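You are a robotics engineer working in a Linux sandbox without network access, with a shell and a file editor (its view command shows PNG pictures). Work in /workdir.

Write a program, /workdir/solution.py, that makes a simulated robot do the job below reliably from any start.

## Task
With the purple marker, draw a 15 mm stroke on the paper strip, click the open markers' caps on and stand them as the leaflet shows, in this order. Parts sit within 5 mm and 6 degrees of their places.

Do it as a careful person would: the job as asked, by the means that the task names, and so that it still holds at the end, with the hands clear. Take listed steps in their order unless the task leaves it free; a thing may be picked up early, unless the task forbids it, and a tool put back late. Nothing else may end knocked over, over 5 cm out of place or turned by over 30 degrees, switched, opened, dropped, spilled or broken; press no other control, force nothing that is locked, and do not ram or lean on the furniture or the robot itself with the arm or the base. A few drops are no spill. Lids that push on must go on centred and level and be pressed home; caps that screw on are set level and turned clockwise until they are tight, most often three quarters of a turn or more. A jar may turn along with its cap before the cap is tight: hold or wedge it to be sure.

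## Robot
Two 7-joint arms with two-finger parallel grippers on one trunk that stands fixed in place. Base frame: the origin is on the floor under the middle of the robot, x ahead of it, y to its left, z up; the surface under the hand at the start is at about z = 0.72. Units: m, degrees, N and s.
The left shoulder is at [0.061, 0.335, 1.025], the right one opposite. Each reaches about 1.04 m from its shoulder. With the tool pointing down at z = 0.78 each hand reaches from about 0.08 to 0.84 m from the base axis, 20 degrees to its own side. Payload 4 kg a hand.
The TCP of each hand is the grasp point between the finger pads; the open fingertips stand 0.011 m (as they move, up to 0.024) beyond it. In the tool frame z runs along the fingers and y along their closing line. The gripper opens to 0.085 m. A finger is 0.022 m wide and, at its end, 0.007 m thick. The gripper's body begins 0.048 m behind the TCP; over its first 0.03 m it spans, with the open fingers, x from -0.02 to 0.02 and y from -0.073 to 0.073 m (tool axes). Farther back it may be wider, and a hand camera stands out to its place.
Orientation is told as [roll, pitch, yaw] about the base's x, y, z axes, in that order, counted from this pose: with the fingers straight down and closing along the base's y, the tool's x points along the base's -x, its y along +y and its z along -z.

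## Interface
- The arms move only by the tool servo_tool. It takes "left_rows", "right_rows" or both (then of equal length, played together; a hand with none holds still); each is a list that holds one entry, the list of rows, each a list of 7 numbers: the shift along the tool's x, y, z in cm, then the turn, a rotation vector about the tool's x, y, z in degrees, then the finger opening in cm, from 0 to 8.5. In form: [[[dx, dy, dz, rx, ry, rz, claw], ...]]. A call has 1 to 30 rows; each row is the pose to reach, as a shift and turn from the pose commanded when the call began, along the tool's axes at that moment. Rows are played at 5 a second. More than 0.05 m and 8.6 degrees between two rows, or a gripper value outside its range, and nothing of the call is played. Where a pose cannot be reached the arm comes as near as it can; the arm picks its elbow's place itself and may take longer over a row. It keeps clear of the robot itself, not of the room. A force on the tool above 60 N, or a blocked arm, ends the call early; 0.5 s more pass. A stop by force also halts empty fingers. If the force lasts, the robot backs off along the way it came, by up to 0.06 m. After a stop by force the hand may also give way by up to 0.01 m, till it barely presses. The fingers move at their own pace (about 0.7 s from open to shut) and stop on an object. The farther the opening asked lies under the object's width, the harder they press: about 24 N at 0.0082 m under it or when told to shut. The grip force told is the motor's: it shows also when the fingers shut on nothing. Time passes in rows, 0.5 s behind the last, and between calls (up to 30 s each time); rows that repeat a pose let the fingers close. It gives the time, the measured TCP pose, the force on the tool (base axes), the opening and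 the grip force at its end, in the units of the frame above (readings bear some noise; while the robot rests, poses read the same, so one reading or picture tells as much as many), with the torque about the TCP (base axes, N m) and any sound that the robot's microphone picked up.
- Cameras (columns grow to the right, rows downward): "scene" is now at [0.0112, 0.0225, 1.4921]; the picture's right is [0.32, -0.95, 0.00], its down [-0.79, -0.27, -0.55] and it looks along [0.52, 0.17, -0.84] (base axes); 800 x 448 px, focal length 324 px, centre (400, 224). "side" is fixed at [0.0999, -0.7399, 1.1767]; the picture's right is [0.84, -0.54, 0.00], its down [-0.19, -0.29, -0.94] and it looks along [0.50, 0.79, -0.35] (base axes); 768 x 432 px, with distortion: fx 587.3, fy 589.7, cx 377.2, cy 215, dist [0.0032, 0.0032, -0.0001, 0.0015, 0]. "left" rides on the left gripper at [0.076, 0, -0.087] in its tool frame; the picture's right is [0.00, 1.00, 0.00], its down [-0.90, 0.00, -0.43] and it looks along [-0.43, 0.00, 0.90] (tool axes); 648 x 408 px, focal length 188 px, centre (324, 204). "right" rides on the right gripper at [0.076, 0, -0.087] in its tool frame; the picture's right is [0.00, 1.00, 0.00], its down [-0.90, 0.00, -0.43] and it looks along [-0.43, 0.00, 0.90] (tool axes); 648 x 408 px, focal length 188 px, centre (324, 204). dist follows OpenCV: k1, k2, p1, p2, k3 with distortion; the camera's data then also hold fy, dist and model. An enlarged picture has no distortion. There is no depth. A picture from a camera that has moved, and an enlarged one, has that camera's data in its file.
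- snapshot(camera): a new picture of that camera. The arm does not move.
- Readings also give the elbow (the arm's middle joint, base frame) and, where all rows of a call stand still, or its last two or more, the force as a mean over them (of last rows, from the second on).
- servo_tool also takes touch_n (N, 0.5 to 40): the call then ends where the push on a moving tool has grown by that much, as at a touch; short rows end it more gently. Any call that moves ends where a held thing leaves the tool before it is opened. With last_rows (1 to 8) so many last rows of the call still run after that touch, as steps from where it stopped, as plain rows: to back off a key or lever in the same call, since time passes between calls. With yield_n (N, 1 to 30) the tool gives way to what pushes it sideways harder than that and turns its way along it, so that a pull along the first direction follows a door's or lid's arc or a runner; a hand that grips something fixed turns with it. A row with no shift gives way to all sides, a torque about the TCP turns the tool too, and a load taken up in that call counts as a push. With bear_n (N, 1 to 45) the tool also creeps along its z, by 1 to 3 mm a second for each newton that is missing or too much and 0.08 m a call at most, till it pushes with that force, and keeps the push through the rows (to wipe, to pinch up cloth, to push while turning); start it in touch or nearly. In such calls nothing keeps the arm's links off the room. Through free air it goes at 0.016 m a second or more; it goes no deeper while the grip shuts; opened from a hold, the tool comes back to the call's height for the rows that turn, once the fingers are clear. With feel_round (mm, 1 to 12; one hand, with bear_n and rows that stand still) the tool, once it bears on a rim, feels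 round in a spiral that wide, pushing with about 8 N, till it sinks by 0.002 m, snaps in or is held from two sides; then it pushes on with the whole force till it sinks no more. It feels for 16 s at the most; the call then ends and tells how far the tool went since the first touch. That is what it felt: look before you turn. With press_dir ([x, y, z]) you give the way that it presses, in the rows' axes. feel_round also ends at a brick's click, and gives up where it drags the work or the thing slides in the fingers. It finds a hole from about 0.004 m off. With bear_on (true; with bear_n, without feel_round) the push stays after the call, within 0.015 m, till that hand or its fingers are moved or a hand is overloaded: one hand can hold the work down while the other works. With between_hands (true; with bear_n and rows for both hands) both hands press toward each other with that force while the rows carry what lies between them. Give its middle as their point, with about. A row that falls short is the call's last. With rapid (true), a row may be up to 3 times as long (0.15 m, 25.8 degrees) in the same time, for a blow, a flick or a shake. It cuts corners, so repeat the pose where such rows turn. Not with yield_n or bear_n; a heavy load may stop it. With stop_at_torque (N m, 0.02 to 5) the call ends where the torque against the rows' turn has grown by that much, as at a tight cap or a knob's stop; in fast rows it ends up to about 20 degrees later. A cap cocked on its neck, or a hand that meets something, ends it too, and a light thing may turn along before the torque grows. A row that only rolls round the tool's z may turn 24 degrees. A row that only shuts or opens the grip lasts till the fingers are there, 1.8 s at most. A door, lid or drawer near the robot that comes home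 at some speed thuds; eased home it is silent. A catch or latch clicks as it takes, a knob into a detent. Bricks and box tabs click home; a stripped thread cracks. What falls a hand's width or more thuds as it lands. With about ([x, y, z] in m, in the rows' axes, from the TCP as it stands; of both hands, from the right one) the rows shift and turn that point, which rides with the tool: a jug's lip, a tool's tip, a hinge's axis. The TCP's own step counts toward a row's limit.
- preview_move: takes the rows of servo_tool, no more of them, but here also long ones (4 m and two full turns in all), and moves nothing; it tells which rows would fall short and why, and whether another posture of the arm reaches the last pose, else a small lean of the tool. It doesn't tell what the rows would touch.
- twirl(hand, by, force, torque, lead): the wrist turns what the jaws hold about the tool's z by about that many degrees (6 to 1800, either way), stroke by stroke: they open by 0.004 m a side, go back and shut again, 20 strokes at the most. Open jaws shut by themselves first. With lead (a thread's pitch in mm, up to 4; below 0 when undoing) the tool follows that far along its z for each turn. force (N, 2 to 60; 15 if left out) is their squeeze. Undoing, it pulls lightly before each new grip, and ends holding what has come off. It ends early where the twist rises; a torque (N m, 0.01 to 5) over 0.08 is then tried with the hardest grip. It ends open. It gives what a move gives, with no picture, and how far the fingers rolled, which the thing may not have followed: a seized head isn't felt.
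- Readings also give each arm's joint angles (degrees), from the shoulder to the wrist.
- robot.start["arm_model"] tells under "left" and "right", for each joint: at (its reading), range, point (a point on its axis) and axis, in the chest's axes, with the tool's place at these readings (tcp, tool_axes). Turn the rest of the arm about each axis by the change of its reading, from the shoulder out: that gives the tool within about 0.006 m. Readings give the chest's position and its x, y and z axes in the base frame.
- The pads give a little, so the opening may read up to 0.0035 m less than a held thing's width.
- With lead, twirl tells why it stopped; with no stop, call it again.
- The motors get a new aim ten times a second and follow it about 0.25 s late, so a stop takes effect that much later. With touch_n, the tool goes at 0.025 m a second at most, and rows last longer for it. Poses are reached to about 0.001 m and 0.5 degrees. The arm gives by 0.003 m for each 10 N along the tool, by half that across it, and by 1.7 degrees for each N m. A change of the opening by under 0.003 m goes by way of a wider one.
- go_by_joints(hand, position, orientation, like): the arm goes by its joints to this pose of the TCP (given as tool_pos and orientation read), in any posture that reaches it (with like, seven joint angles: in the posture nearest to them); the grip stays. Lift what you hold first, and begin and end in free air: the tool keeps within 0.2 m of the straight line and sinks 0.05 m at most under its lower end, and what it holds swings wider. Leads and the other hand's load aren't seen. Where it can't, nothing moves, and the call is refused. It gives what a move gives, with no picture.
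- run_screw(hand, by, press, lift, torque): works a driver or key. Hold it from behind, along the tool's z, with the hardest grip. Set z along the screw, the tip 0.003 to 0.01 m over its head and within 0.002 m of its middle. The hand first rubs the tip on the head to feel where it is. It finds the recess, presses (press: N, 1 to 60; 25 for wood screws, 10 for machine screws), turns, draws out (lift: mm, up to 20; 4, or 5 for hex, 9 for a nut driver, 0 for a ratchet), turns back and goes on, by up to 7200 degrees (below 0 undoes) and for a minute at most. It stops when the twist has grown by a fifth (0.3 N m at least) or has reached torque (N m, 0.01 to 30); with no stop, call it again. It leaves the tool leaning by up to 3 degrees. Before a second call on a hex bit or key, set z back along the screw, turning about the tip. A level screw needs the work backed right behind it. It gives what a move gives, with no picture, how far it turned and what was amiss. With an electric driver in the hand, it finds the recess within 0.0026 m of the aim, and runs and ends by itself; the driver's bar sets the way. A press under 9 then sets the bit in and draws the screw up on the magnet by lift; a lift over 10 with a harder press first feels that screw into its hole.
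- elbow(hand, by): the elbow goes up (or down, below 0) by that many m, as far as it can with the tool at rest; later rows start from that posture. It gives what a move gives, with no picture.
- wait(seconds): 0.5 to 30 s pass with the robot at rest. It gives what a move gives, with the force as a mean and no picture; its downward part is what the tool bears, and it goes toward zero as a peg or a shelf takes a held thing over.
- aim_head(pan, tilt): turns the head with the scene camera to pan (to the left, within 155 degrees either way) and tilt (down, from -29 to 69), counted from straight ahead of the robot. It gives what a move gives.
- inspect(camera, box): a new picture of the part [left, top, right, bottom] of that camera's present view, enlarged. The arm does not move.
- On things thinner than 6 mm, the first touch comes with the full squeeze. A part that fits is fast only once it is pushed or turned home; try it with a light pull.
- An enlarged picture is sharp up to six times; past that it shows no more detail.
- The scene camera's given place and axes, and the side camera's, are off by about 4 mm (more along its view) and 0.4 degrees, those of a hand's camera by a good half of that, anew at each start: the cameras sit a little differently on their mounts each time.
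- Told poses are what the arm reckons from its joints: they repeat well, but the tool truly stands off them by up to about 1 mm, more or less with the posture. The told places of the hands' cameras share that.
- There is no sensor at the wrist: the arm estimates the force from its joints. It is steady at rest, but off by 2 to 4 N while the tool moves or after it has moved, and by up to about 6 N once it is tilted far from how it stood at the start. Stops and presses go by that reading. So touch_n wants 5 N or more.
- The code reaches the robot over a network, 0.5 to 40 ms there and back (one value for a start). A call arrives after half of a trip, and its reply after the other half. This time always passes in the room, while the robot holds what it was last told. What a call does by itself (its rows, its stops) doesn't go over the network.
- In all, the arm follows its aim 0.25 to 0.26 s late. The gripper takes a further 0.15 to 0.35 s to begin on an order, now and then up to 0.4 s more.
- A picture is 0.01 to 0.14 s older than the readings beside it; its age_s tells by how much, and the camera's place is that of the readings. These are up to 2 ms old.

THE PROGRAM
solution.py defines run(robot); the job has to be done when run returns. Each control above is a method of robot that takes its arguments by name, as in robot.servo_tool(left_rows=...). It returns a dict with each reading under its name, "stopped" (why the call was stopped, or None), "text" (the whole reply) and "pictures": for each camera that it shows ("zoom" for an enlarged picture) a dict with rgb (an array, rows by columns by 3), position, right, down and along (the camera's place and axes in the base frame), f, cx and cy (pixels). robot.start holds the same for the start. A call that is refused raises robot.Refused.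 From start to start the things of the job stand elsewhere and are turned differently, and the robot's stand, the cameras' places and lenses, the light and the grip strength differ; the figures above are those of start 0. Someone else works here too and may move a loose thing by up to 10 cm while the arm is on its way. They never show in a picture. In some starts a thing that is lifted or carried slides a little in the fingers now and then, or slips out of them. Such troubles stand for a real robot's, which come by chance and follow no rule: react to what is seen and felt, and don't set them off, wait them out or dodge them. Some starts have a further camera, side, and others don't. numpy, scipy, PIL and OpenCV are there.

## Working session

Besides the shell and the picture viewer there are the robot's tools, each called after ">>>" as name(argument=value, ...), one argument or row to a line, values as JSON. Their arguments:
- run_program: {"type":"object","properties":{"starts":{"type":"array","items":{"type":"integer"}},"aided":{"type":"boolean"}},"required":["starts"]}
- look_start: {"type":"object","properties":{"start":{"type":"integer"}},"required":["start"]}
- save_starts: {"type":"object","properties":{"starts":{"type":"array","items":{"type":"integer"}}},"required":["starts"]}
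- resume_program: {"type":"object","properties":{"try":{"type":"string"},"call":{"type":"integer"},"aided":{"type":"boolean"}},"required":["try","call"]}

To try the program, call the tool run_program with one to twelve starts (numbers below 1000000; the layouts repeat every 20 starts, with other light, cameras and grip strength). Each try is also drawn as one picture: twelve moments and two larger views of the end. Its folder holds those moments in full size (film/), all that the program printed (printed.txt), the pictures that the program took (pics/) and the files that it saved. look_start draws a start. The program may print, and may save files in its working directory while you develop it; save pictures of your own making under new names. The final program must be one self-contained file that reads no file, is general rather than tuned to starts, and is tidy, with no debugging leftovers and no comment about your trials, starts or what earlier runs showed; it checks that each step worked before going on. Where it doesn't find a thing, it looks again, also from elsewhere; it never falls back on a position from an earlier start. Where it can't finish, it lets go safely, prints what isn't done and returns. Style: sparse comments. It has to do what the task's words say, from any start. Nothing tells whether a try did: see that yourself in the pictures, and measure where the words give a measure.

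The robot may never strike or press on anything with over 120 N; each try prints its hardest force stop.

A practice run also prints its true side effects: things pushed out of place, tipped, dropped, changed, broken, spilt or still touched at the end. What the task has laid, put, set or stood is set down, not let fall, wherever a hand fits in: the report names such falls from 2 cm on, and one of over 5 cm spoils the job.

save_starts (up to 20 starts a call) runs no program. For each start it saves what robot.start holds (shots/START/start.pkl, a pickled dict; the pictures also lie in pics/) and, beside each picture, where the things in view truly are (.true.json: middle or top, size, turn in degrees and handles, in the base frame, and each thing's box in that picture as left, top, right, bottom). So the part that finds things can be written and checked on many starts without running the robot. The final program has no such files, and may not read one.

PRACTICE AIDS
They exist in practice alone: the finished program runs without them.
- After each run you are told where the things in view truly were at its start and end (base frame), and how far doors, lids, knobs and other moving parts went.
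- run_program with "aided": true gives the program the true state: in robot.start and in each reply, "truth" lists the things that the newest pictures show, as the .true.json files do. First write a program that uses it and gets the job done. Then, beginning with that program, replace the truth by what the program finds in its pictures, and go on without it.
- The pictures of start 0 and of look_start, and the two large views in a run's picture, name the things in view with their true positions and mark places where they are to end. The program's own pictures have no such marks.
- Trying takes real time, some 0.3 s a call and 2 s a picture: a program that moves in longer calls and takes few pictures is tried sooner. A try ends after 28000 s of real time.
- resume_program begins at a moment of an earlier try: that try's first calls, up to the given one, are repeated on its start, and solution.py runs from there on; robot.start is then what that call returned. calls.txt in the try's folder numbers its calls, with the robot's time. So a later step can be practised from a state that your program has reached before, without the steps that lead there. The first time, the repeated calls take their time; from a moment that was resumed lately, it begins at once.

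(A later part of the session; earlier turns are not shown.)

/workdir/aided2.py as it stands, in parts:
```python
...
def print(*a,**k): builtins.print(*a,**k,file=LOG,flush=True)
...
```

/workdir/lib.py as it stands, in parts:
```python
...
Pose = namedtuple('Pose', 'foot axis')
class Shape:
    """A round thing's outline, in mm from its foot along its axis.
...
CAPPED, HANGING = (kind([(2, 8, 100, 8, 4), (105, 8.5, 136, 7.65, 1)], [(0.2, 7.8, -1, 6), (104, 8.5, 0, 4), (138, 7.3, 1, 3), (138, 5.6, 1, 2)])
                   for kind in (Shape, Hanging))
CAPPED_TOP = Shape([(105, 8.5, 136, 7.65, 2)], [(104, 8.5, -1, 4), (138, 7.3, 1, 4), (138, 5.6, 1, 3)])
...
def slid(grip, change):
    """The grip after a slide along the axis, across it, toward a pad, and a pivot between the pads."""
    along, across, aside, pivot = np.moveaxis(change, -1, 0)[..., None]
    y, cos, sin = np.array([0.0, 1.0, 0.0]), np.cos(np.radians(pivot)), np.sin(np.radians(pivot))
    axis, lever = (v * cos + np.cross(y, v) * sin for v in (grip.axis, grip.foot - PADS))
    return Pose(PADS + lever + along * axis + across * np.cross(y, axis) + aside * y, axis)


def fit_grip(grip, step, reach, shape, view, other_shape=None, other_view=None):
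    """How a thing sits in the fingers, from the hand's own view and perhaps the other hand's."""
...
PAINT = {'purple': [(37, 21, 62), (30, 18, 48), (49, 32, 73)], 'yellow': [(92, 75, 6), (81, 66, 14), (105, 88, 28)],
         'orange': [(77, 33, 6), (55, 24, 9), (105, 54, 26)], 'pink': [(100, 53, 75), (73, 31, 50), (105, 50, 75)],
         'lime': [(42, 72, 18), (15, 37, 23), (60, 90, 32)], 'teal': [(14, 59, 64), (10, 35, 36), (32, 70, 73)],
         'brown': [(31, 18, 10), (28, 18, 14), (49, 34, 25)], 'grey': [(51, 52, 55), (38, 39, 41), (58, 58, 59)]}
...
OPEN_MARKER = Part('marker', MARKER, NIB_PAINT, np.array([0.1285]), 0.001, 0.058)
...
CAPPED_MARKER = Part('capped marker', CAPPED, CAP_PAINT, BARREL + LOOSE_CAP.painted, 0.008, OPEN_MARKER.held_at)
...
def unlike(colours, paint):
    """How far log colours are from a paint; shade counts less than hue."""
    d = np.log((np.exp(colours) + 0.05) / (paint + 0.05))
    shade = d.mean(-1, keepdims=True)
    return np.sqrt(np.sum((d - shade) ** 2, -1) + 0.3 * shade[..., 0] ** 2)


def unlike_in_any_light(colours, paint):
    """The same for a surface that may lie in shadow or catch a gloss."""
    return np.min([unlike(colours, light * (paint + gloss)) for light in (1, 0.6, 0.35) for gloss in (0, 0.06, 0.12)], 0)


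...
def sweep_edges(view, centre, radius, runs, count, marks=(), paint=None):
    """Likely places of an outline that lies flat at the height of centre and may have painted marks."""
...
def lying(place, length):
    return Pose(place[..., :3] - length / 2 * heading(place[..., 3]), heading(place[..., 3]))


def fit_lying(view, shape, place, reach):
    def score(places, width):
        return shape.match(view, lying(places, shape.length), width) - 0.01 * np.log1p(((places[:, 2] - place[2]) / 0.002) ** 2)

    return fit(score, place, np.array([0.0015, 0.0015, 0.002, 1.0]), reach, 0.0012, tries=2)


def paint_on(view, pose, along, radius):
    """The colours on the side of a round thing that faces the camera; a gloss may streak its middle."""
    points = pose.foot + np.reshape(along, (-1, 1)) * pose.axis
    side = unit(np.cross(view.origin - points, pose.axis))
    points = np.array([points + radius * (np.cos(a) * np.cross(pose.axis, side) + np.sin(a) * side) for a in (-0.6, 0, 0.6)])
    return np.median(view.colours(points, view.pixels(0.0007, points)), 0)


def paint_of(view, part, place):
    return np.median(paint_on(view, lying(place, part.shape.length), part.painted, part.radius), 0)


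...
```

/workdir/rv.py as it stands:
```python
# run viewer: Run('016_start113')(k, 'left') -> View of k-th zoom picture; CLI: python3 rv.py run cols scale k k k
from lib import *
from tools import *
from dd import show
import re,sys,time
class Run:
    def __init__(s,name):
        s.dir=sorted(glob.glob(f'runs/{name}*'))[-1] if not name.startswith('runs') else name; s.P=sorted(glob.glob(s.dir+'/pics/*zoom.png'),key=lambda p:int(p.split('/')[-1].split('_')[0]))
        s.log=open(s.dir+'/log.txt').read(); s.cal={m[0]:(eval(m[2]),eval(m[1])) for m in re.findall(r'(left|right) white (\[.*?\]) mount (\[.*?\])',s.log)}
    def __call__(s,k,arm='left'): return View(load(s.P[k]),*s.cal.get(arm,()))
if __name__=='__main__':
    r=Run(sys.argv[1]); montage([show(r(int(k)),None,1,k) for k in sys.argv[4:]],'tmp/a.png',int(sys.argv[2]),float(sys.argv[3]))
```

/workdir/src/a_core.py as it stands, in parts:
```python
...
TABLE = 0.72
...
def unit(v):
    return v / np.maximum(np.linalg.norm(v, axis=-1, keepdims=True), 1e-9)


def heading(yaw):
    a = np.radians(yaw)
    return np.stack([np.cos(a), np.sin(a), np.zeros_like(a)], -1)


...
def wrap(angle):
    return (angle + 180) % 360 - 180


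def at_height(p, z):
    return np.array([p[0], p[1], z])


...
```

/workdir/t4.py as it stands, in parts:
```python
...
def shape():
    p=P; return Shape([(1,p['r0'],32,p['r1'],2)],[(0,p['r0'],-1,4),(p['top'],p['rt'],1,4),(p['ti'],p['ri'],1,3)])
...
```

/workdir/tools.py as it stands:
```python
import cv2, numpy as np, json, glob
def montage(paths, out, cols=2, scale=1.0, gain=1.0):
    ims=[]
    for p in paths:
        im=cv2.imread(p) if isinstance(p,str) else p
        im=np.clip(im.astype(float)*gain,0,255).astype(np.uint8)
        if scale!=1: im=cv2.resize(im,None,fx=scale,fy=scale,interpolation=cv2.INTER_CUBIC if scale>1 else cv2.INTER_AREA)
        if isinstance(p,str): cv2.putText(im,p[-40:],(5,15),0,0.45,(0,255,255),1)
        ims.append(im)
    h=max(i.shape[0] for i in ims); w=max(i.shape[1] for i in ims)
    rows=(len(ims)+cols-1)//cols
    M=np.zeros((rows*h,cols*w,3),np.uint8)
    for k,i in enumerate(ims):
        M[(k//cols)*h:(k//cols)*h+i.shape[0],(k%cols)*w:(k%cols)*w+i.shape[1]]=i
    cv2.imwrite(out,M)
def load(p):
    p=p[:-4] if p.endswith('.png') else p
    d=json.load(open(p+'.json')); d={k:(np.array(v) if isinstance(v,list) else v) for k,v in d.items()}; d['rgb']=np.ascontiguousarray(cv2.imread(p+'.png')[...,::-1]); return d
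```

View /workdir/tmp/a.png

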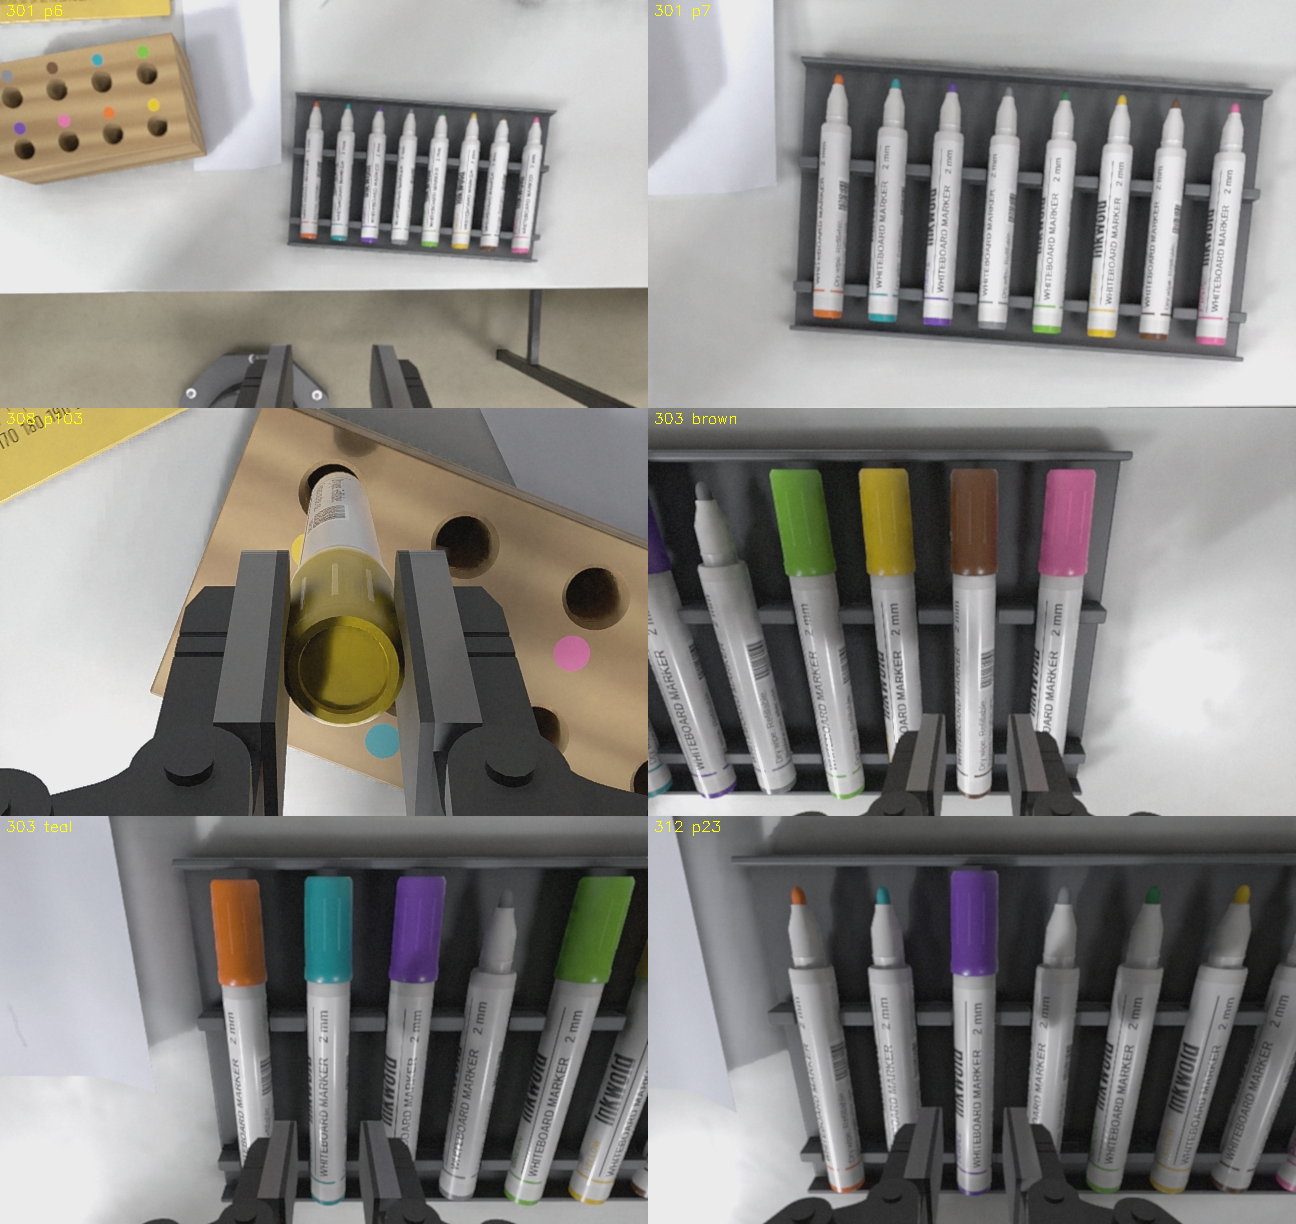

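```bash
cd /workdir; sed -n 5,30p runs/028_start301/log.txt | cut -c1-260; echo ....; sed -n 866,892p runs/028_start301/log.txt | grep -v "  capped marker\|  marker\|SURVEY" | cut -c1-200; echo ....; sed -n 605,618p runs/028_start317/log.txt | grep -v "  capped marker\|  marker\|SURVEY"| cut -c1-200; echo ....; sed -n 490,530p runs/028_start314/log.txt | cut -c1-200; echo ....; sed -n 478,492p runs/028_start319/log.txt | cut -c1-200
```

```text
014/p4 empty stand [623.5   2.1 765.8  98.9] [0.62, 0.49, 0.47, 0.37, 0.43, 0.42, 0.42, 0.35, 0.46, 0.38]
016/p5 empty stand [623.    0.9 765.3  98.8] [0.64, 0.49, 0.39, 0.39, 0.39, 0.35, 0.46, 0.35, 0.46, 0.35, 0.33, 0.27, 0.28, 0.25]
016/p5 dots {'purple': 0, 'yellow': 3, 'orange': 2, 'pink': 1, 'lime': 7, 'teal': 6, 'brown': 5, 'grey': 4} [0.12, 0.38, 0.24, 0.11, 0.19, 0.46, 0.11, 0.06]
017/p5 left joints [-31.3, 2.4, -12.4, 113.2, -17.6, 50.9, 53.2]
019/p6 SURVEY None ['purple', 'yellow', 'orange', 'pink', 'lime', 'teal', 'brown', 'grey'] [ 540. -220.  720.] 0.26 {}
019/p6   marker [ 568.6 -235.7  739.4   -4.2] 0.75 grey 0.33
019/p6   marker [ 564.4 -297.5  739.2   -4.3] 0.74 grey 0.12
019/p6   marker [ 566.5 -266.8  738.9   -4.3] 0.73 grey 0.26
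019/p6   marker [ 570.8 -204.7  739.3   -4. ] 0.74 brown 0.41
019/p6   marker [ 560.  -359.4  739.3   -4.3] 0.73 grey 0.62
019/p6   marker [ 562.1 -328.9  738.3   -4.3] 0.72 grey 0.18
019/p6   marker [ 555.4 -421.2  739.4   -4.3] 0.71 pink 0.23
019/p6   marker [ 558.1 -389.2  738.3   -4.5] 0.69 grey 0.2
021/p7 SURVEY None ['purple', 'yellow', 'orange', 'pink', 'lime', 'teal', 'brown', 'grey'] [ 565.2 -285.2  739.2] 0.143 {'purple': [0.5665, -0.2668, 0.7389, -4.2987], 'pink': [0.5554, -0.4212, 0.7394, -4.329], 'lime': [0.5686, -0.2357, 0.7394, -4.1909], 'brown
021/p7   marker [ 571.1 -206.5  740.    -4.1] 0.74 orange 0.26
021/p7   marker [ 566.6 -268.1  739.5   -4.2] 0.73 purple 0.09
021/p7   marker [ 559.7 -360.5  740.4   -4.3] 0.74 yellow 0.23
021/p7   marker [ 568.8 -237.4  739.9   -4.2] 0.75 teal 0.22
021/p7   marker [ 562.1 -329.8  738.9   -4.3] 0.71 lime 0.16
021/p7   marker [ 564.4 -298.9  739.5   -4.2] 0.75 grey 0.08
021/p7   marker [ 558.  -390.   739.2   -4.4] 0.67 brown 0.19
021/p7 tray 4 -0.03963 
025/p8 purple marker examine [ 566.6 -268.1  739.5   -4.2]
025/p8 purple marker close [ 565.7 -267.9  738.5   -4.1] 0.6892 purple 0.1038
028/p8 right gap 0.0152
029/p8 right joints [22.8, 14.6, 20.2, 98.8, -5.0, 47.5, -1.4]
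....
929/p171 AGREE {'pink': [2.9, 43.3, 0.0, 0.2], 'grey': [-5.2, -127.9, -3.0, -0.1]} missing ['purple', 'yellow', 'orange', 'lime', 'teal', 'brown']
933/p172 grey capped marker examine [ 563.1 -298.8  738.6   -4. ]
933/p172 grey capped marker close [ 566.4 -300.4  739.4  176. ] 0.6392 grey 0.4628
937/p173 grey capped marker examine [ 566.4 -300.4  739.4  176. ]
937/p173 grey capped marker close [ 563.8 -299.9  737.9  356.2] 0.6575 grey 0.04782
937/p173 SETBACK ('grey',) it is not clear which way the grey capped marker lies
941/p173 left joints [-12.3, 1.9, 6.5, 113.5, -17.9, 51.4, 53.3]
944/p173 right joints [-68.7, 4.3, -81.3, 114.7, 12.0, 45.4, -19.1]
948/p173 left joints [-12.3, 1.8, 6.7, 113.5, -17.9, 51.5, 53.4]
950/p174 AGREE {'pink': [2.7, 43.0, 0.3, 0.2], 'grey': [-5.4, -128.3, -3.0, -0.1]} missing ['purple', 'yellow', 'orange', 'lime', 'teal', 'brown']
954/p175 grey capped marker examine [ 563.1 -298.8  738.6   -4. ]
954/p175 grey capped marker close [ 566.4 -300.4  739.5  176.1] 0.6468 grey 0.4601
958/p176 grey capped marker examine [ 566.4 -300.4  739.5  176.1]
958/p176 grey capped marker close [ 563.4 -300.5  737.7  176. ] 0.6553 grey 0.4598
960/p176   >> servo_tool t 1527 stopped in row 7 (right hand): the force on the tool changed by as much as was asked; the commanded pose now lies on the row's line, as far along as the tool got None
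960/p176 right not arrived [ 0.5 -0.6 10.6] 
962/p176 right gap 0.0132
963/p176 SETBACK ('grey',) the right fingers missed
967/p176 left joints [-12.2, 1.7, 6.8, 113.5, -17.9, 51.6, 53.3]
....
677/p144 AGREE {'grey': [-0.8, -0.1, 1.2, -0.0]} missing ['purple', 'yellow', 'orange', 'pink', 'lime', 'teal', 'brown']
681/p145 grey capped marker examine [ 525.5 -231.   737.2   -1.4]
681/p145 grey capped marker close [ 526.2 -231.6  737.1  178.7] 0.6975 grey 0.4042
685/p146 grey capped marker examine [ 526.2 -231.6  737.1  178.7]
685/p146 grey capped marker close [ 526.5 -231.2  737.2  178.5] 0.7535 grey 0.403
687/p146   >> servo_tool t 1169 stopped in row 7 (right hand): the force on the tool changed by as much as was asked; the commanded pose now lies on the row's line, as far along as the tool got None
687/p146 right not arrived [ 0.4  0.3 10.9] 
689/p146 right gap 0
690/p146 SETBACK ('grey',) the right fingers missed
694/p146 left joints [4.5, 1.8, 24.3, 114.0, -19.1, 51.6, 55.2]
697/p146 right not arrived [73.4 35.6 -0.6] [49.1, 64.0, 116.6, 89.6, -68.7, 117.3, -175.5]
698/p146 right joints [0.8, -0.5, -9.3, 115.8, 4.9, 45.2, -13.0]
....
517/p114 tray 4 0.2413 
517/p114 AGREE {'pink': [0.3, 2.7, 0.9, 0.2], 'lime': [0.4, 0.7, 1.8, 0.3], 'teal': [0.6, -0.0, 0.7, 0.3], 'brown': [5.5, 0.8, -0.7, -0.0]} missing ['purple', 'yellow', 'orange', 'grey']
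521/p115 pink capped marker examine [ 528.8 -303.7  738.2   -0.4]
521/p115 pink capped marker close [ 529.7 -302.8  737.    -0.3] 0.6859 pink 0.2559
524/p115 right gap 0.0152
525/p115 right joints [-27.7, 13.8, -43.5, 103.5, 18.8, 48.1, -23.7]
530/p117 pink before passing ([-58.  -0.  15.] [ 1. -0. -0.])
530/p117 pink pass ([-58.1  -0.1  16.1] [ 1.    -0.     0.003]) 0.5317
534/p118 pink cap close [548.9  69.8 992. ] 0.5529
537/p118 left gap 0.0164
540/p118 right joints [-71.1, 7.7, -87.0, 115.0, 17.6, 46.1, -24.9]
544/p119 stand [560.5 214.3 765.6  76.3] 0.6192 0.7094
547/p120 pink hole [560.5 214.3 765.6  76.3] 0 0.7931 ([-43.4  -0.4 135.1] [ 0.341  0.    -0.94 ]) 0.4677 off [-0.5 -0.5 10.8]
549/p120   >> servo_tool t 907.6 stopped in row 2 (left hand): the force on the tool changed by as much as was asked; the commanded pose now lies on the row's line, as far along as the tool got None
549/p120 left not arrived [ 1.8 -1.3 35.4] 
549/p120 depth 4.494e-05 [1.4, 0.9, -0.2]
552/p121 pink hole [560.5 214.3 765.6  76.3] 0 0.7485 ([-44.5  -0.4 134.2] [ 0.352  0.    -0.936]) 0.4929 off [-2.3  2.5 12.3]
554/p122 pink hole [560.5 214.3 765.6  76.3] 0 0.8106 ([-45.3  -0.  134.9] [ 0.356  0.    -0.935]) 0.49 off [-0.8  0.1 11.5]
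556/p122   >> servo_tool t 912.5 stopped in row 2 (left hand): the force on the tool changed by as much as was asked; the commanded pose now lies on the row's line, as far along as the tool got None
556/p122 left not arrived [ 0.9 -0.2 35.3] 
556/p122 depth 0.000154 [-0.3, 0.2, 0.6]
559/p123 pink hole [560.5 214.3 765.6  76.3] 0 0.8003 ([-45.1  -0.4 133.6] [ 0.358  0.    -0.934]) 0.5229 off [-0.   0.4 13.1]
561/p123   >> servo_tool t 916.5 stopped in row 2 (left hand): the force on the tool changed by as much as was asked; the commanded pose now lies on the row's line, as far along as the tool got None
561/p123 left not arrived [ 0.2 -0.  36.4] 
561/p123 depth -0.0009112 [0.3, 0.1, 1.6]
564/p124 pink hole [560.5 214.3 765.6  76.3] 0 0.8039 ([-46.8  -0.3 132.9] [ 0.372  0.    -0.928]) 0.5045 off [-2.8  1.  11.8]
566/p124   >> servo_tool t 920.5 stopped in row 3 (left hand): the force on the tool changed by as much as was asked; the commanded pose now lies on the row's line, as far along as the tool got None
566/p124 left not arrived [ 0.1 -0.5 36.3] 
566/p124 depth -0.0008113 [0.0, 1.7, 0.9]
569/p125 pink hole [560.5 214.3 765.6  76.3] 0 0.7837 ([-50.5  -0.3 132. ] [ 0.403  0.    -0.915]) 0.5078 off [-3.5  1.4 11.3]
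569/p125 SETBACK ('pink',) the pink marker does not go into its hole
572/p125 left joints [110.3, -33.5, 97.3, 101.1, 32.1, 56.9, 5.5]
576/p125 right joints [-71.1, 6.9, -86.3, 115.0, 16.2, 46.0, -23.4]
580/p125 left joints [110.5, -33.6, 97.3, 101.0, 32.4, 57.0, 5.1]
582/p126 stand [559.8 213.6 765.   76.3] 0.6132 0.7154
585/p127 pink hole [560.2 213.  765.9  76.4] 0.5651 0.8124 ([-50.1  -0.2 131.8] [ 0.398  0.    -0.917]) 0.532 off [ 0.4 -0.6 12.9]
587/p127 depth 0.0355 [-0.7, 2.5, 0.7]
590/p128    uneven 0.05536
590/p128 pink stands [ 0.5 -0.  65.5] 0.5427 0.2085 0.6073
591/p128 left joints [86.9, -28.8, 78.7, 114.9, 27.0, 53.5, 7.4]
593/p129 SURVEY None [] [ 530.  -195.   737.8] 0.143 {'purple': [0.531, -0.1486, 0.7368, -0.8782], 'orange': [0.5316, -0.0862, 0.737, -0.7246], 'pink': [0.5297, -0.3028, 0.737, -0.3259], 'lime': [0.52
....
435/p96 yellow capped marker close [ 638.7 -337.3  737.4    2. ] 0.7763 yellow 0.05035
438/p96 right gap 0.0151
439/p96 right joints [-14.4, 25.5, -30.9, 86.0, 21.2, 53.4, -21.7]
444/p98 yellow before passing ([-58.  -0.  15.] [ 1.  0. -0.])
444/p98 yellow pass ([-58.8  -0.2  15.1] [ 1.     0.    -0.011]) 0.6042
448/p99 yellow cap close [548.3  69.8 992. ] 0.7081
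451/p99 left gap 0.0166
454/p99 right joints [-70.4, 9.5, -87.7, 114.6, 20.2, 47.0, -27.3]
458/p100 stand [639.3  77.4 765.6 156.5] 0.6023 0.6255
459/p100 left not arrived [-10.4   9.4   0.4] [175.4, -59.4, 93.5, 61.3, 72.0, 84.6, -33.4]
459/p100 SETBACK ('yellow',) a move of the left arm was refused: it found no way there; nothing moved
461/p100 left not arrived [  0.3   1.  -45.4] [175.5, -58.3, 95.0, 60.7, 70.4, 84.1, -32.5]
463/p100 left joints [126.2, -60.3, 78.8, 85.5, 65.0, 82.1, -12.8]
468/p100 right joints [-71.3, 8.0, -87.2, 114.7, 17.9, 46.4, -24.7]
472/p100 left joints [-25.4, 26.1, -21.3, 83.1, -1.7, 55.3, 33.2]
```

```bash
cd /workdir; cat > tr.py <<'E'
# tray data of run 028: SURVEYS, CLOSE with truth
from rv import *
import pickle
def truth_places(tr):
    out={}
    for t in tr or []:
        n=t['name'].split()
        if len(n)==2 and n[1]=='marker' and n[0] in PAINT and t['centre'][2]<0.75: out[n[0]]=np.array([*t['centre'],t['yaw']+90])
    return out
def records(prefix='028'):
    S,C=[],[]
    for d in sorted(glob.glob(f'runs/{prefix}_*')):
        r=Run(d); T=pickle.load(open(d+'/truth.pkl','rb'))
        for m in re.finditer(r'/p(\d+) SURVEY (\w+) (\[.*?\]) \[(.*?)\] (\S+) ',r.log):
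            k=int(m[1]); S.append(dict(run=r,tag=d[-3:],k=k,held=None if m[2]=='None' else m[2],open=eval(m[3]),centre=np.array(m[4].split(),float)/1000,radius=float(m[5]),truth=truth_places(T[k])))
        for m in re.finditer(r'/p(\d+) (\w+) (capped marker|marker) examine \[(.*?)\]',r.log):
            k=int(m[1]); C.append(dict(run=r,tag=d[-3:],k=k,name=m[2],capped=m[3]!='marker',guess=np.array(m[4].split(),float)/[1000,1000,1000,1],truth=truth_places(T[k])))
    return S,C
if __name__=='__main__':
    S,C=records(); print(len(S),len(C)); T=pickle.load(open('runs/028_start303/truth.pkl','rb')); print(T[75]); print(C[20]['truth'])
E
python3 tr.py | cut -c1-1800; echo; for r in 026 028; do cat runs/${r}_*/log.txt | grep " hole \[" | awk '{for(i=1;i<=NF;i++) if($i ~ /\]$/){print ($(i+1)==0)?"zero":"fit"; break}}' | sort | uniq -c; cat runs/${r}_*/log.txt | grep " depth " | awk '{print ($3<0.028)?"miss":"in"}' | sort | uniq -c; done
```

```text
225 211
[{'name': 'purple marker', 'centre': [0.537, -0.127, 0.738], 'size': [0.016, 0.016, 0.132], 'yaw': -89.0, 'tilt': 90, 'foot_top_z': [0.727, 0.748]}, {'name': 'paper strip', 'centre': [0.676, 0.023, 0.726], 'corners': [[0.826, -0.02, 0.734], [0.823, 0.075, 0.72], [0.526, 0.066, 0.723], [0.529, -0.026, 0.744]], 'top_z': 0.744, 'own_corners': [[0.526, 0.066, 0.723], [0.529, -0.026, 0.744], [0.826, -0.02, 0.734], [0.823, 0.075, 0.72]], 'lies_open': 1.0}, {'name': 'bamboo stand', 'centre': [0.656, 0.123, 0.745], 'size': [0.184, 0.096, 0.046], 'yaw': -52.0, 'tilt': 1, 'foot_top_z': [0.72, 0.769]}, {'name': 'yellow marker', 'centre': [0.538, -0.219, 0.738], 'size': [0.016, 0.016, 0.132], 'yaw': -89.0, 'tilt': 90, 'foot_top_z': [0.727, 0.748]}, {'name': 'orange marker', 'centre': [0.535, -0.064, 0.738], 'size': [0.016, 0.016, 0.132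], 'yaw': -89.0, 'tilt': 90, 'foot_top_z': [0.728, 0.747]}, {'name': 'pink marker', 'centre': [0.538, -0.282, 0.738], 'size': [0.016, 0.016, 0.132], 'yaw': -89.0, 'tilt': 90, 'foot_top_z': [0.727, 0.748]}, {'name': 'lime marker', 'centre': [0.537, -0.189, 0.738], 'size': [0.016, 0.016, 0.132], 'yaw': -89.0, 'tilt': 90, 'foot_top_z': [0.727, 0.748]}, {'name': 'teal marker', 'centre': [0.536, -0.096, 0.738], 'size': [0.016, 0.016, 0.132], 'yaw': -89.0, 'tilt': 90, 'foot_top_z': [0.727, 0.748]}, {'name': 'brown marker', 'centre': [0.538, -0.249, 0.738], 'size': [0.016, 0.016, 0.132], 'yaw': -89.0, 'tilt': 90, 'foot_top_z': [0.728, 0.747]}, {'name': 'grey marker', 'centre': [0.54, -0.156, 0.738], 'size': [0.016, 0.016, 0.132], 'yaw': -89.0, 'tilt': 90, 'foot_top_z': [0.728, 0.747]}, {'name': 'yellow marker cap', 'centre': [0.593, -0.218, 0.738], 'size': [0.017, 0.017, 0.034], 'yaw': -89.0, 'tilt': 90, 'foot_top_z': [0.726, 0.749]}, {'name': 'orange marker
{'purple': array([ 0.6, -0.3,  0.7, -4. ]), 'yellow': array([ 0.6, -0.4,  0.7, -5. ]), 'orange': array([ 0.6, -0.2,  0.7, -5. ]), 'pink': array([ 0.6, -0.4,  0.7, -4. ]), 'lime': array([ 0.6, -0.3,  0.7, -4. ]), 'teal': array([ 0.6, -0.2,  0.7, -5. ]), 'brown': array([ 0.6, -0.4,  0.7, -4. ]), 'grey': array([ 0.6, -0.3,  0.7, -4. ])}

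     83 fit
      1 zero
     80 in
     80 fit
      6 zero
     62 in
      6 miss
```

```bash
cd /workdir; cat > t40.py <<'E'
from tr import *
S,C=records()
C=[c for c in C if c['capped'] and c['name'] in c['truth'] and abs(wrap(c['guess'][3]))<30]
print(len(C))
V={'old':CAPPED,
 'a':Shape([(3,8,100,8,4),(106,8.5,136,7.65,2)],[(4.5,8,0,2),(0.2,7.8,-1,2),(104,8.5,0,8),(138,7.3,1,2)]),
 'b':Shape([(3,8,100,8,5),(106,8.5,136,7.65,2)],[(4.5,8,0,3),(104,8.5,0,6),(138,7.3,1,1)]),
}
res={k:[] for k in V}
for c in C:
    v=c['run'](c['k'],'right'); t=c['truth'][c['name']].copy(); t[:3]+=0.003*heading(t[3])
    for k,sh in V.items():
        (p,s),(p2,s2)=[fit_lying(v,sh,c['guess']+[0,0,0,turn],[4,4,5,2]) for turn in (0,180)]
        res[k].append([*((p-t)*[1000,1000,1000,1]),s,s2,list(PAINT).index(c['name'])])
for k,r in res.items():
    r=np.array(r); print(k,'mean',r[:,:4].mean(0).round(2).tolist(),'std',r[:,:4].std(0).round(2).tolist(),'max',np.abs(r[:,:4]).max(0).round(1).tolist(),'score min',r[:,4].min().round(2),'margin min',np.sort(r[:,4]-r[:,5])[:5].round(2).tolist())
    print('   by colour dx',[ (n,r[r[:,6]==i,0].mean().round(1),r[r[:,6]==i,0].std().round(1)) for i,n in enumerate(PAINT)])
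E
time python3 t40.py 2>&1 | sed 's/np.float64//g'
```

```text
133
old mean [0.38, 0.42, -1.09, 0.08] std [1.11, 0.67, 0.83, 0.52] max [5.4, 1.8, 4.1, 4.0] score min 0.61 margin min [-0.01, -0.01, -0.01, -0.0, -0.0]
   by colour dx [('purple', (-0.0), (0.6)), ('yellow', (0.2), (0.7)), ('orange', (0.3), (0.9)), ('pink', (0.1), (0.4)), ('lime', (0.2), (1.1)), ('teal', (0.0), (0.5)), ('brown', (2.1), (1.3)), ('grey', (0.3), (1.3))]
a mean [0.13, 0.41, 0.14, 0.01] std [0.51, 0.67, 0.62, 0.53] max [1.8, 1.8, 2.5, 4.2] score min 0.58 margin min [-0.03, -0.01, -0.01, -0.01, -0.01]
   by colour dx [('purple', (0.1), (0.5)), ('yellow', (0.2), (0.7)), ('orange', (0.1), (0.3)), ('pink', (0.2), (0.4)), ('lime', (0.0), (0.6)), ('teal', (0.1), (0.4)), ('brown', (0.2), (0.5)), ('grey', (0.1), (0.5))]
b mean [0.23, 0.39, 0.71, 0.04] std [0.51, 0.67, 0.5, 0.52] max [2.0, 1.8, 3.1, 4.2] score min 0.65 margin min [0.02, 0.02, 0.03, 0.03, 0.03]
   by colour dx [('purple', (0.2), (0.5)), ('yellow', (0.3), (0.7)), ('orange', (0.2), (0.3)), ('pink', (0.2), (0.4)), ('lime', (0.1), (0.6)), ('teal', (0.2), (0.4)), ('brown', (0.3), (0.5)), ('grey', (0.2), (0.5))]
real	1m48.277s
user	1m47.030s
sys	0m5.572s
```

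```bash
cd /workdir; cat > t41.py <<'E'
from tr import *
import sys
S,C=records()
B=Shape([(3,8,100,8,5),(106,8.5,136,7.65,2)],[(4.5,8,0,3),(104,8.5,0,6),(138,7.3,1,1)])
CM=CAPPED_MARKER._replace(shape=B)
half=int(sys.argv[1]); out=[]
for i,s in list(enumerate(S))[half::4]:
    v=s['run'](s['k'],'right'); t0=time.time(); cands=[]
    for kind,part in enumerate((OPEN_MARKER,CM)):
        for rank,place in enumerate(sweep_edges(v,at_height(s['centre'],TABLE+0.018),s['radius'],part.shape.flat,30)):
            if np.percentile(paint_on(v,lying(place,part.shape.length),np.arange(0.035,0.1,0.003),0.008).mean(1),30)>-1.0:
                for turn in (0,180)[:1+kind]:
                    p,sc=fit_lying(v,part.shape,place+[0,0,0,turn],[2,1,0,1])
                    pose=lying(p,part.shape.length)
                    cands.append(dict(kind=kind,rank=rank,turn=turn,place=p,score=sc,colour=paint_of(v,part,p),prof=paint_on(v,pose,np.arange(0.002,0.138,0.002),0.008)))
    out.append((i,cands,time.time()-t0))
pickle.dump(out,open(f'tmp/tc{half}.pkl','wb'))
E
(python3 t41.py 0 & python3 t41.py 1; wait) 2>&1 | tail -3; python3 -c "
import pickle
o=pickle.load(open('tmp/tc0.pkl','rb')); print(len(o), sum(x[2] for x in o)/len(o), sum(len(x[1]) for x in o)/len(o))"
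```

```text
57 1.3679557892314174 24.12280701754386
```

```bash
cd /workdir; cat > t42.py <<'E'
from tr import *
S,C=records()
O=sum((pickle.load(open(f'tmp/tc{h}.pkl','rb')) for h in (0,1)),[])
rows=[]; miss=[]
for i,cands,_ in O:
    s=S[i]; tr={n:t.copy() for n,t in s['truth'].items() if n!=s['held']}
    for n,t in tr.items():
        if n not in s['open']: t[:3]+=0.003*heading(t[3])
    got=set()
    for c in cands:
        p=c['place']; part=(OPEN_MARKER,CAPPED_MARKER)[c['kind']]
        n=min(tr,key=lambda n:np.linalg.norm(tr[n][:2]-p[:2]),default=None)
        cls='junk'
        if n and np.linalg.norm(tr[n][:2]-p[:2])<0.012:
            same=(n in s['open'])==(c['kind']==0); fw=abs(wrap(p[3]-tr[n][3]))<10; near=np.linalg.norm(tr[n][:2]-p[:2])<0.004
            cls='good' if same and fw and near else ('otherkind' if not same else 'flip' if not fw else 'shifted')
            if cls=='good': got.add(n)
        costs={m:float(unlike(c['colour'],part.paints[m])) for m in PAINT}; anyl={m:float(unlike_in_any_light(c['colour'],part.paints[m])) for m in PAINT}
        prof=c['prof']; step=(prof[46:51].mean(0)-prof[53:59].mean(0)).max()
        rows.append((c['kind'],cls,s['radius']>0.2,c['score'],costs[n] if cls=='good' else min(costs.values()),step,n,s['tag'],s['k'],np.linalg.norm(tr[n][:2]-p[:2])*1000 if n else 0,c['rank'],c['turn']))
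    miss+=[(s['tag'],s['k'],n,s['held'],round(s['radius'],2)) for n in tr if n not in got]
q=lambda x:np.percentile(x,[0,2,10,50,90,98,100]).round(2).tolist()
for kind in (0,1):
    for cls in ('good','otherkind','flip','shifted','junk'):
        r=[x for x in rows if x[0]==kind and x[1]==cls]
        if r: print(kind,cls,len(r),'score',q([x[3] for x in r]),'cost',q([x[4] for x in r]),'step',q([x[5] for x in r]), 'err' if cls=='good' else '', q([x[9] for x in r]) if cls=='good' else '')
print([m for m in miss if not m[3]]); print(len([m for m in miss if m[3]]), len([1 for i,_,_ in O if S[i]['held']]))
print('grey good',[(round(x[3],2),round(x[5],2)) for x in rows if x[0]==1 and x[1]=='good' and x[6]=='grey'][:30])
print('turned', sum(x[11]>0 for x in rows if x[1]=='good' and x[0]==1), 'rank',q([x[10] for x in rows if x[1]=='good']))
E
python3 t42.py | sed 's/np.float[0-9]*//g'
```

```text
0 good 288 score [0.66, 0.67, 0.71, 0.76, 0.82, 0.83, 0.84] cost [0.01, 0.03, 0.06, 0.14, 0.25, 0.48, 0.67] step [0.11, 0.13, 0.18, 0.3, 0.38, 0.43, 0.48] err [0.21, 0.36, 0.73, 1.39, 2.27, 2.64, 3.05]
0 otherkind 330 score [0.38, 0.42, 0.51, 0.61, 0.66, 0.67, 0.68] cost [0.01, 0.02, 0.06, 0.18, 0.47, 0.63, 0.67] step [-0.39, -0.06, 0.38, 1.9, 2.49, 2.72, 2.89]  
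0 flip 3 score [0.33, 0.33, 0.33, 0.35, 0.39, 0.39, 0.4] cost [0.05, 0.06, 0.09, 0.23, 0.31, 0.33, 0.33] step [-0.22, -0.14, 0.18, 1.8, 2.07, 2.13, 2.14]  
0 junk 278 score [0.2, 0.22, 0.27, 0.43, 0.54, 0.57, 0.66] cost [0.01, 0.03, 0.07, 0.39, 0.53, 0.61, 0.66] step [-2.23, -1.26, -0.32, 0.4, 1.59, 1.81, 2.08]  
1 good 384 score [0.58, 0.68, 0.7, 0.74, 0.79, 0.8, 0.81] cost [0.01, 0.02, 0.05, 0.17, 0.36, 0.5, 0.63] step [0.61, 0.68, 0.89, 1.87, 2.46, 2.68, 2.79] err [0.23, 0.5, 0.83, 1.46, 2.35, 2.85, 3.81]
1 otherkind 546 score [0.38, 0.54, 0.56, 0.62, 0.67, 0.69, 0.71] cost [0.05, 0.06, 0.11, 0.27, 0.35, 0.45, 0.65] step [-0.18, -0.09, -0.04, 0.07, 0.33, 0.41, 1.19]  
1 flip 409 score [0.35, 0.41, 0.62, 0.66, 0.72, 0.74, 0.74] cost [0.05, 0.08, 0.16, 0.28, 0.35, 0.53, 0.69] step [-0.27, -0.13, -0.09, -0.02, 0.03, 0.5, 1.19]  
1 shifted 4 score [0.62, 0.63, 0.63, 0.68, 0.72, 0.72, 0.73] cost [0.08, 0.08, 0.09, 0.16, 0.3, 0.33, 0.34] step [0.2, 0.22, 0.33, 0.76, 2.15, 2.59, 2.69]  
1 junk 441 score [0.23, 0.3, 0.36, 0.49, 0.61, 0.66, 0.74] cost [0.02, 0.05, 0.12, 0.26, 0.55, 0.66, 0.74] step [-2.28, -1.87, -0.75, 0.13, 1.25, 1.87, 2.41]  
[('301', 48, 'purple', None, 0.14), ('301', 48, 'orange', None, 0.14), ('301', 48, 'lime', None, 0.14), ('301', 48, 'teal', None, 0.14), ('301', 48, 'grey', None, 0.14), ('301', 54, 'purple', None, 0.14), ('301', 54, 'orange', None, 0.14), ('301', 54, 'lime', None, 0.14), ('301', 54, 'teal', None, 0.14), ('301', 54, 'grey', None, 0.14), ('301', 60, 'purple', None, 0.14), ('301', 60, 'orange', None, 0.14), ('301', 60, 'lime', None, 0.14), ('301', 60, 'teal', None, 0.14), ('301', 60, 'grey', None, 0.14), ('301', 106, 'purple', None, 0.14), ('301', 106, 'orange', None, 0.14), ('301', 106, 'lime', None, 0.14), ('301', 106, 'teal', None, 0.14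), ('301', 106, 'grey', None, 0.14), ('301', 112, 'purple', None, 0.14), ('301', 112, 'orange', None, 0.14), ('301', 112, 'lime', None, 0.14), ('301', 112, 'teal', None, 0.14), ('301', 112, 'grey', None, 0.14), ('301', 118, 'purple', None, 0.14), ('301', 118, 'orange', None, 0.14), ('301', 118, 'lime', None, 0.14), ('301', 118, 'teal', None, 0.14), ('301', 118, 'grey', None, 0.14), ('317', 51, 'pink', None, 0.14), ('301', 7, 'pink', None, 0.14), ('308', 6, 'grey', None, 0.26), ('308', 122, 'yellow', None, 0.14), ('319', 69, 'pink', None, 0.14), ('319', 87, 'pink', None, 0.14)]
56 32
grey good [(0.68, (0.74)), (0.69, (0.76)), (0.73, (0.69)), (0.73, (0.67)), (0.74, (0.79)), (0.74, (0.8)), (0.75, (0.74)), (0.75, (0.75)), (0.7, (0.61)), (0.69, (0.63)), (0.71, (0.72)), (0.71, (0.74)), (0.76, (0.72)), (0.76, (0.7)), (0.75, (0.65)), (0.75, (0.73)), (0.69, (0.72)), (0.7, (0.74)), (0.69, (0.72)), (0.69, (0.72)), (0.69, (0.73)), (0.72, (0.68)), (0.73, (0.68)), (0.77, (0.78)), (0.75, (0.79)), (0.74, (0.73)), (0.74, (0.74)), (0.7, (0.65)), (0.69, (0.66)), (0.71, (0.73))]
turned 0 rank [0.0, 0.0, 0.0, 2.0, 7.0, 18.0, 29.0]
```

```bash
cd /workdir; cat > t43.py <<'E'
from tr import *
B=Shape([(3,8,100,8,5),(106,8.5,136,7.65,2)],[(4.5,8,0,3),(104,8.5,0,6),(138,7.3,1,1)])
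P=lambda a,b:Pose(np.array(a.split(),float)/1000,unit(np.array(b.split(),float)))
def diff(g,h):
    mid=lambda g:g.foot+0.069*g.axis
    return [*((mid(h)-mid(g))*1000)[[0,2]],np.degrees(np.arctan2(h.axis[2],h.axis[0])-np.arctan2(g.axis[2],g.axis[0]))]
rng=np.random.default_rng(0); R=[];R2=[];L=[];Q=[]
for d in sorted(glob.glob('runs/028_*')):
    r=Run(d); T=pickle.load(open(d+'/truth.pkl','rb'))
    for m in re.finditer(r'/p(\d+) (\w+) before laying \[(.*?)\] \(\[(.*?)\] \[(.*?)\]\)',r.log):
        k=int(m[1]); g=P(m[4],m[5]); v=r(k,'right')
        h,s=fit_grip(g,[0.002,0.0015,0.0004,1.5],[6,2,0,6],B,v); R.append(diff(g,h)+[s])
        g2=slid(g,np.array([rng.uniform(-.008,.008),rng.uniform(-.002,.002),0,rng.uniform(-6,6)]))
        h2,s=fit_grip(g2,[0.002,0.0015,0.0004,1.5],[6,2,0,6],B,v); R2.append(diff(g,h2)+[s])
        t0=truth_places(T[7]).get(m[2]); t1=truth_places(T[k+1]).get(m[2])
        if t0 is not None and t1 is not None: L.append([*((t1-t0)[:3]*1000+[3,0,0])])
    for m in re.finditer(r'/p(\d+) (\w+) before passing \(\[(.*?)\] \[(.*?)\]\)',r.log):
        k=int(m[1]); g=P(m[3],m[4])
        if len(Q)<200:
            a,b=r(k-1,'left'),r(k,'right'); q=[]
            for sh in (CAPPED,B):
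                h,s=fit_grip(g,[0.002,0.0015,0.0004,1.5],[6,3,0,9],sh,b,CAPPED_TOP,a); q+=diff(g,h)+[s]
            Q.append(q)
for n,x in (('own',R),('own, wrong start',R2),('laid',L),('pass',Q)):
    x=np.array(x); print(n,len(x),'mean',x.mean(0).round(2).tolist(),'std',x.std(0).round(2).tolist(),'min',x.min(0).round(2).tolist(),'max',x.max(0).round(2).tolist())
E
time python3 t43.py
```

```text
own 64 mean [0.85, -0.68, -0.13, 0.61] std [0.79, 1.28, 1.78, 0.04] min [-1.48, -4.3, -6.28, 0.52] max [2.7, 1.65, 2.13, 0.69]
own, wrong start 64 mean [1.11, -0.62, -0.92, 0.6] std [0.95, 1.32, 2.5, 0.04] min [-1.51, -3.59, -6.77, 0.53] max [3.25, 1.96, 2.16, 0.68]
laid 64 mean [0.16, -1.72, 0.0] std [0.81, 1.26, 0.0] min [-3.0, -6.0, 0.0] max [2.0, 0.0, 0.0]
pass 64 mean [-0.73, -0.42, -0.56, 0.59, -0.53, -1.13, 0.13, 0.58] std [1.04, 1.21, 0.49, 0.03, 0.98, 1.17, 0.53, 0.03] min [-4.38, -4.2, -3.05, 0.51, -4.07, -5.06, -2.28, 0.51] max [0.42, 2.41, 0.58, 0.66, 0.69, 1.36, 0.98, 0.64]
real	1m17.224s
user	1m17.674s
sys	0m0.978s
```

```bash
cd /workdir; for f in runs/028_*/log.txt; do echo $f; grep -B3 -A3 "depth" $f | grep " hole \[\|depth" | awk '/depth/{ if ($3<0.028) print prev "\n" $0} {prev=$0}' | cut -c1-200; grep "left joints" $f | awk -F'[][,]' '{printf "%d/%d ", $2, $3}'; echo; done; for f in runs/026_*/log.txt; do grep "left joints" $f | awk -F'[][,]' '{printf "%d/%d ", $2, $3}'; echo; done | head -4
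```

```text
runs/028_start301/log.txt
-31/2 -45/3 -29/27 -27/2 -20/23 -14/1 -12/24 -6/1 -4/23 -5/23 -5/23 -5/23 -4/23 -5/23 -5/23 -5/23 -4/22 -5/23 -5/23 -5/23 -4/23 -9/1 -9/1 -9/2 -9/2 -9/1 -9/1 -9/2 -6/21 2/1 0/24 13/1 7/25 22/1 13/24 39/1 22/29 22/29 22/29 22/29 21/28 21/28 21/28 21/28 21/28 21/28 21/28 22/29 22/29 40/1 39/1 38/1 42/1 41/1 40/1 44/1 30/1 23/1 16/1 7/1 -2/1 -12/1 -12/1 -12/1 -12/1 -12/1 -12/1 -23/2 -32/2 
runs/028_start303/log.txt
-37/2 -34/2 -33/2 -21/19 -16/2 -12/12 -5/1 0/18 7/1 10/13 18/1 16/14 26/1 22/22 56/2 29/27 94/-1 117/-20 85/-25 86/-28 86/-29 86/-29 87/-27 86/-28 86/-28 87/-29 88/-32 88/-32 
runs/028_start306/log.txt
-30/2 -34/2 -34/2 -27/19 -23/2 -22/13 -17/2 -18/18 -12/2 -11/12 -6/1 -9/12 -4/1 -5/18 2/1 0/18 8/1 6/13 12/1 2/1 -5/1 -11/2 -18/2 -26/2 -40/3 -54/3 -78/8 -86/12 
runs/028_start308/log.txt
684/p128 pink hole [ 466.2    2.7  765.  -136.7] 0.5897 0.6415 ([-46.   -0.1 135.7] [ 0.351 -0.    -0.937]) 0.4567 off [-2.   1.1 10.2]
686/p128 depth -0.001973 [0.5, 1.6, 2.2]
-13/2 -33/3 -36/8 -28/2 -30/2 -27/2 -32/8 -26/2 -26/2 -23/2 -27/2 -26/2 -24/7 -19/2 -20/7 -15/2 -15/1 -13/1 -11/2 -20/13 -20/13 -36/15 -35/15 -52/20 -52/20 -62/27 -61/26 -63/31 -63/31 -64/32 -64/32 -87/27 -87/26 -87/26 -87/26 -87/26 -87/26 -87/26 -86/26 -87/26 -87/27 -86/28 -86/29 -86/31 -85/28 -64/32 -64/32 -64/33 -64/33 -65/33 -64/33 -65/33 -64/33 -65/34 -64/33 -64/33 -64/33 -86/28 -86/27 -86/27 -86/27 -86/27 -86/27 -86/27 -134/-9 
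runs/028_start312/log.txt
-37/2 -30/2 -19/20 -14/2 -14/2 -14/2 -14/2 -23/1 -16/14 -11/1 -3/19 4/1 9/15 16/1 20/16 41/1 26/27 81/-16 124/-31 86/-27 112/-34 88/-31 86/-28 86/-29 87/-29 84/-26 86/-27 86/-27 86/-27 86/-27 85/-26 
runs/028_start314/log.txt
547/p120 pink hole [560.5 214.3 765.6  76.3] 0 0.7931 ([-43.4  -0.4 135.1] [ 0.341  0.    -0.94 ]) 0.4677 off [-0.5 -0.5 10.8]
549/p120 depth 4.494e-05 [1.4, 0.9, -0.2]
554/p122 pink hole [560.5 214.3 765.6  76.3] 0 0.8106 ([-45.3  -0.  134.9] [ 0.356  0.    -0.935]) 0.49 off [-0.8  0.1 11.5]
556/p122 depth 0.000154 [-0.3, 0.2, 0.6]
559/p123 pink hole [560.5 214.3 765.6  76.3] 0 0.8003 ([-45.1  -0.4 133.6] [ 0.358  0.    -0.934]) 0.5229 off [-0.   0.4 13.1]
561/p123 depth -0.0009112 [0.3, 0.1, 1.6]
564/p124 pink hole [560.5 214.3 765.6  76.3] 0 0.8039 ([-46.8  -0.3 132.9] [ 0.372  0.    -0.928]) 0.5045 off [-2.8  1.  11.8]
566/p124 depth -0.0008113 [0.0, 1.7, 0.9]
-31/2 -30/2 -22/19 -17/1 -12/13 -7/1 -2/18 6/1 12/14 18/1 20/15 40/0 27/25 81/-17 121/-30 98/-1 117/-20 83/-19 84/-25 88/-32 87/-30 110/-33 110/-33 86/-28 88/-31 86/-28 85/-26 85/-26 84/-24 
runs/028_start317/log.txt
625/p133 teal hole [ 547.3   73.6  765.  -126.1] 0.5917 0.8731 ([-45.    0.  134.4] [ 0.351  0.    -0.936]) 0.4921 off [-1.1  1.  11.7]
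627/p133 depth -0.0001964 [1.2, 0.8, 1.9]
-25/2 -39/3 -27/21 -22/2 -18/14 -12/2 -8/19 -3/2 -1/14 6/1 5/14 14/1 10/21 26/1 18/22 45/1 29/20 79/-12 57/0 38/1 28/1 21/1 14/1 7/1 5/1 4/1 4/1 4/1 0/1 -5/2 
runs/028_start319/log.txt
-34/2 -34/3 -22/25 -18/2 -12/23 -6/1 -5/24 4/1 2/23 14/1 7/25 23/1 14/27 42/1 22/31 79/-15 128/-34 84/-25 87/-31 126/-60 -25/26 -35/2 -48/3 -67/5 -87/15 -87/22 -88/23 -88/24 -88/23 
-14/1 -33/3 -36/8 -26/2 -29/2 -34/2 -40/9 -41/3 -45/2 -45/3 -51/3 -59/4 -55/11 -57/4 -54/11 -45/3 -54/3 -43/2 -70/6 
-31/2 -32/3 -21/29 -27/2 -21/23 -23/2 -18/27 -22/2 -16/23 -19/2 -16/21 -20/2 -13/28 -19/2 -14/27 -19/1 -15/22 -21/2 -29/2 
-33/2 -33/3 -21/23 -26/2 -18/17 -26/2 -16/22 -23/1 -14/17 -20/2 -11/16 -20/2 -10/22 -14/2 -6/22 -8/1 -2/17 -3/1 -6/1 
-36/2 -30/2 -21/19 -26/2 -19/13 -28/2 -18/19 -27/2 -20/13 -27/2 -20/14 -30/1 -18/18 -28/2 -18/19 -26/2 -19/13 -25/2 -26/2 
```

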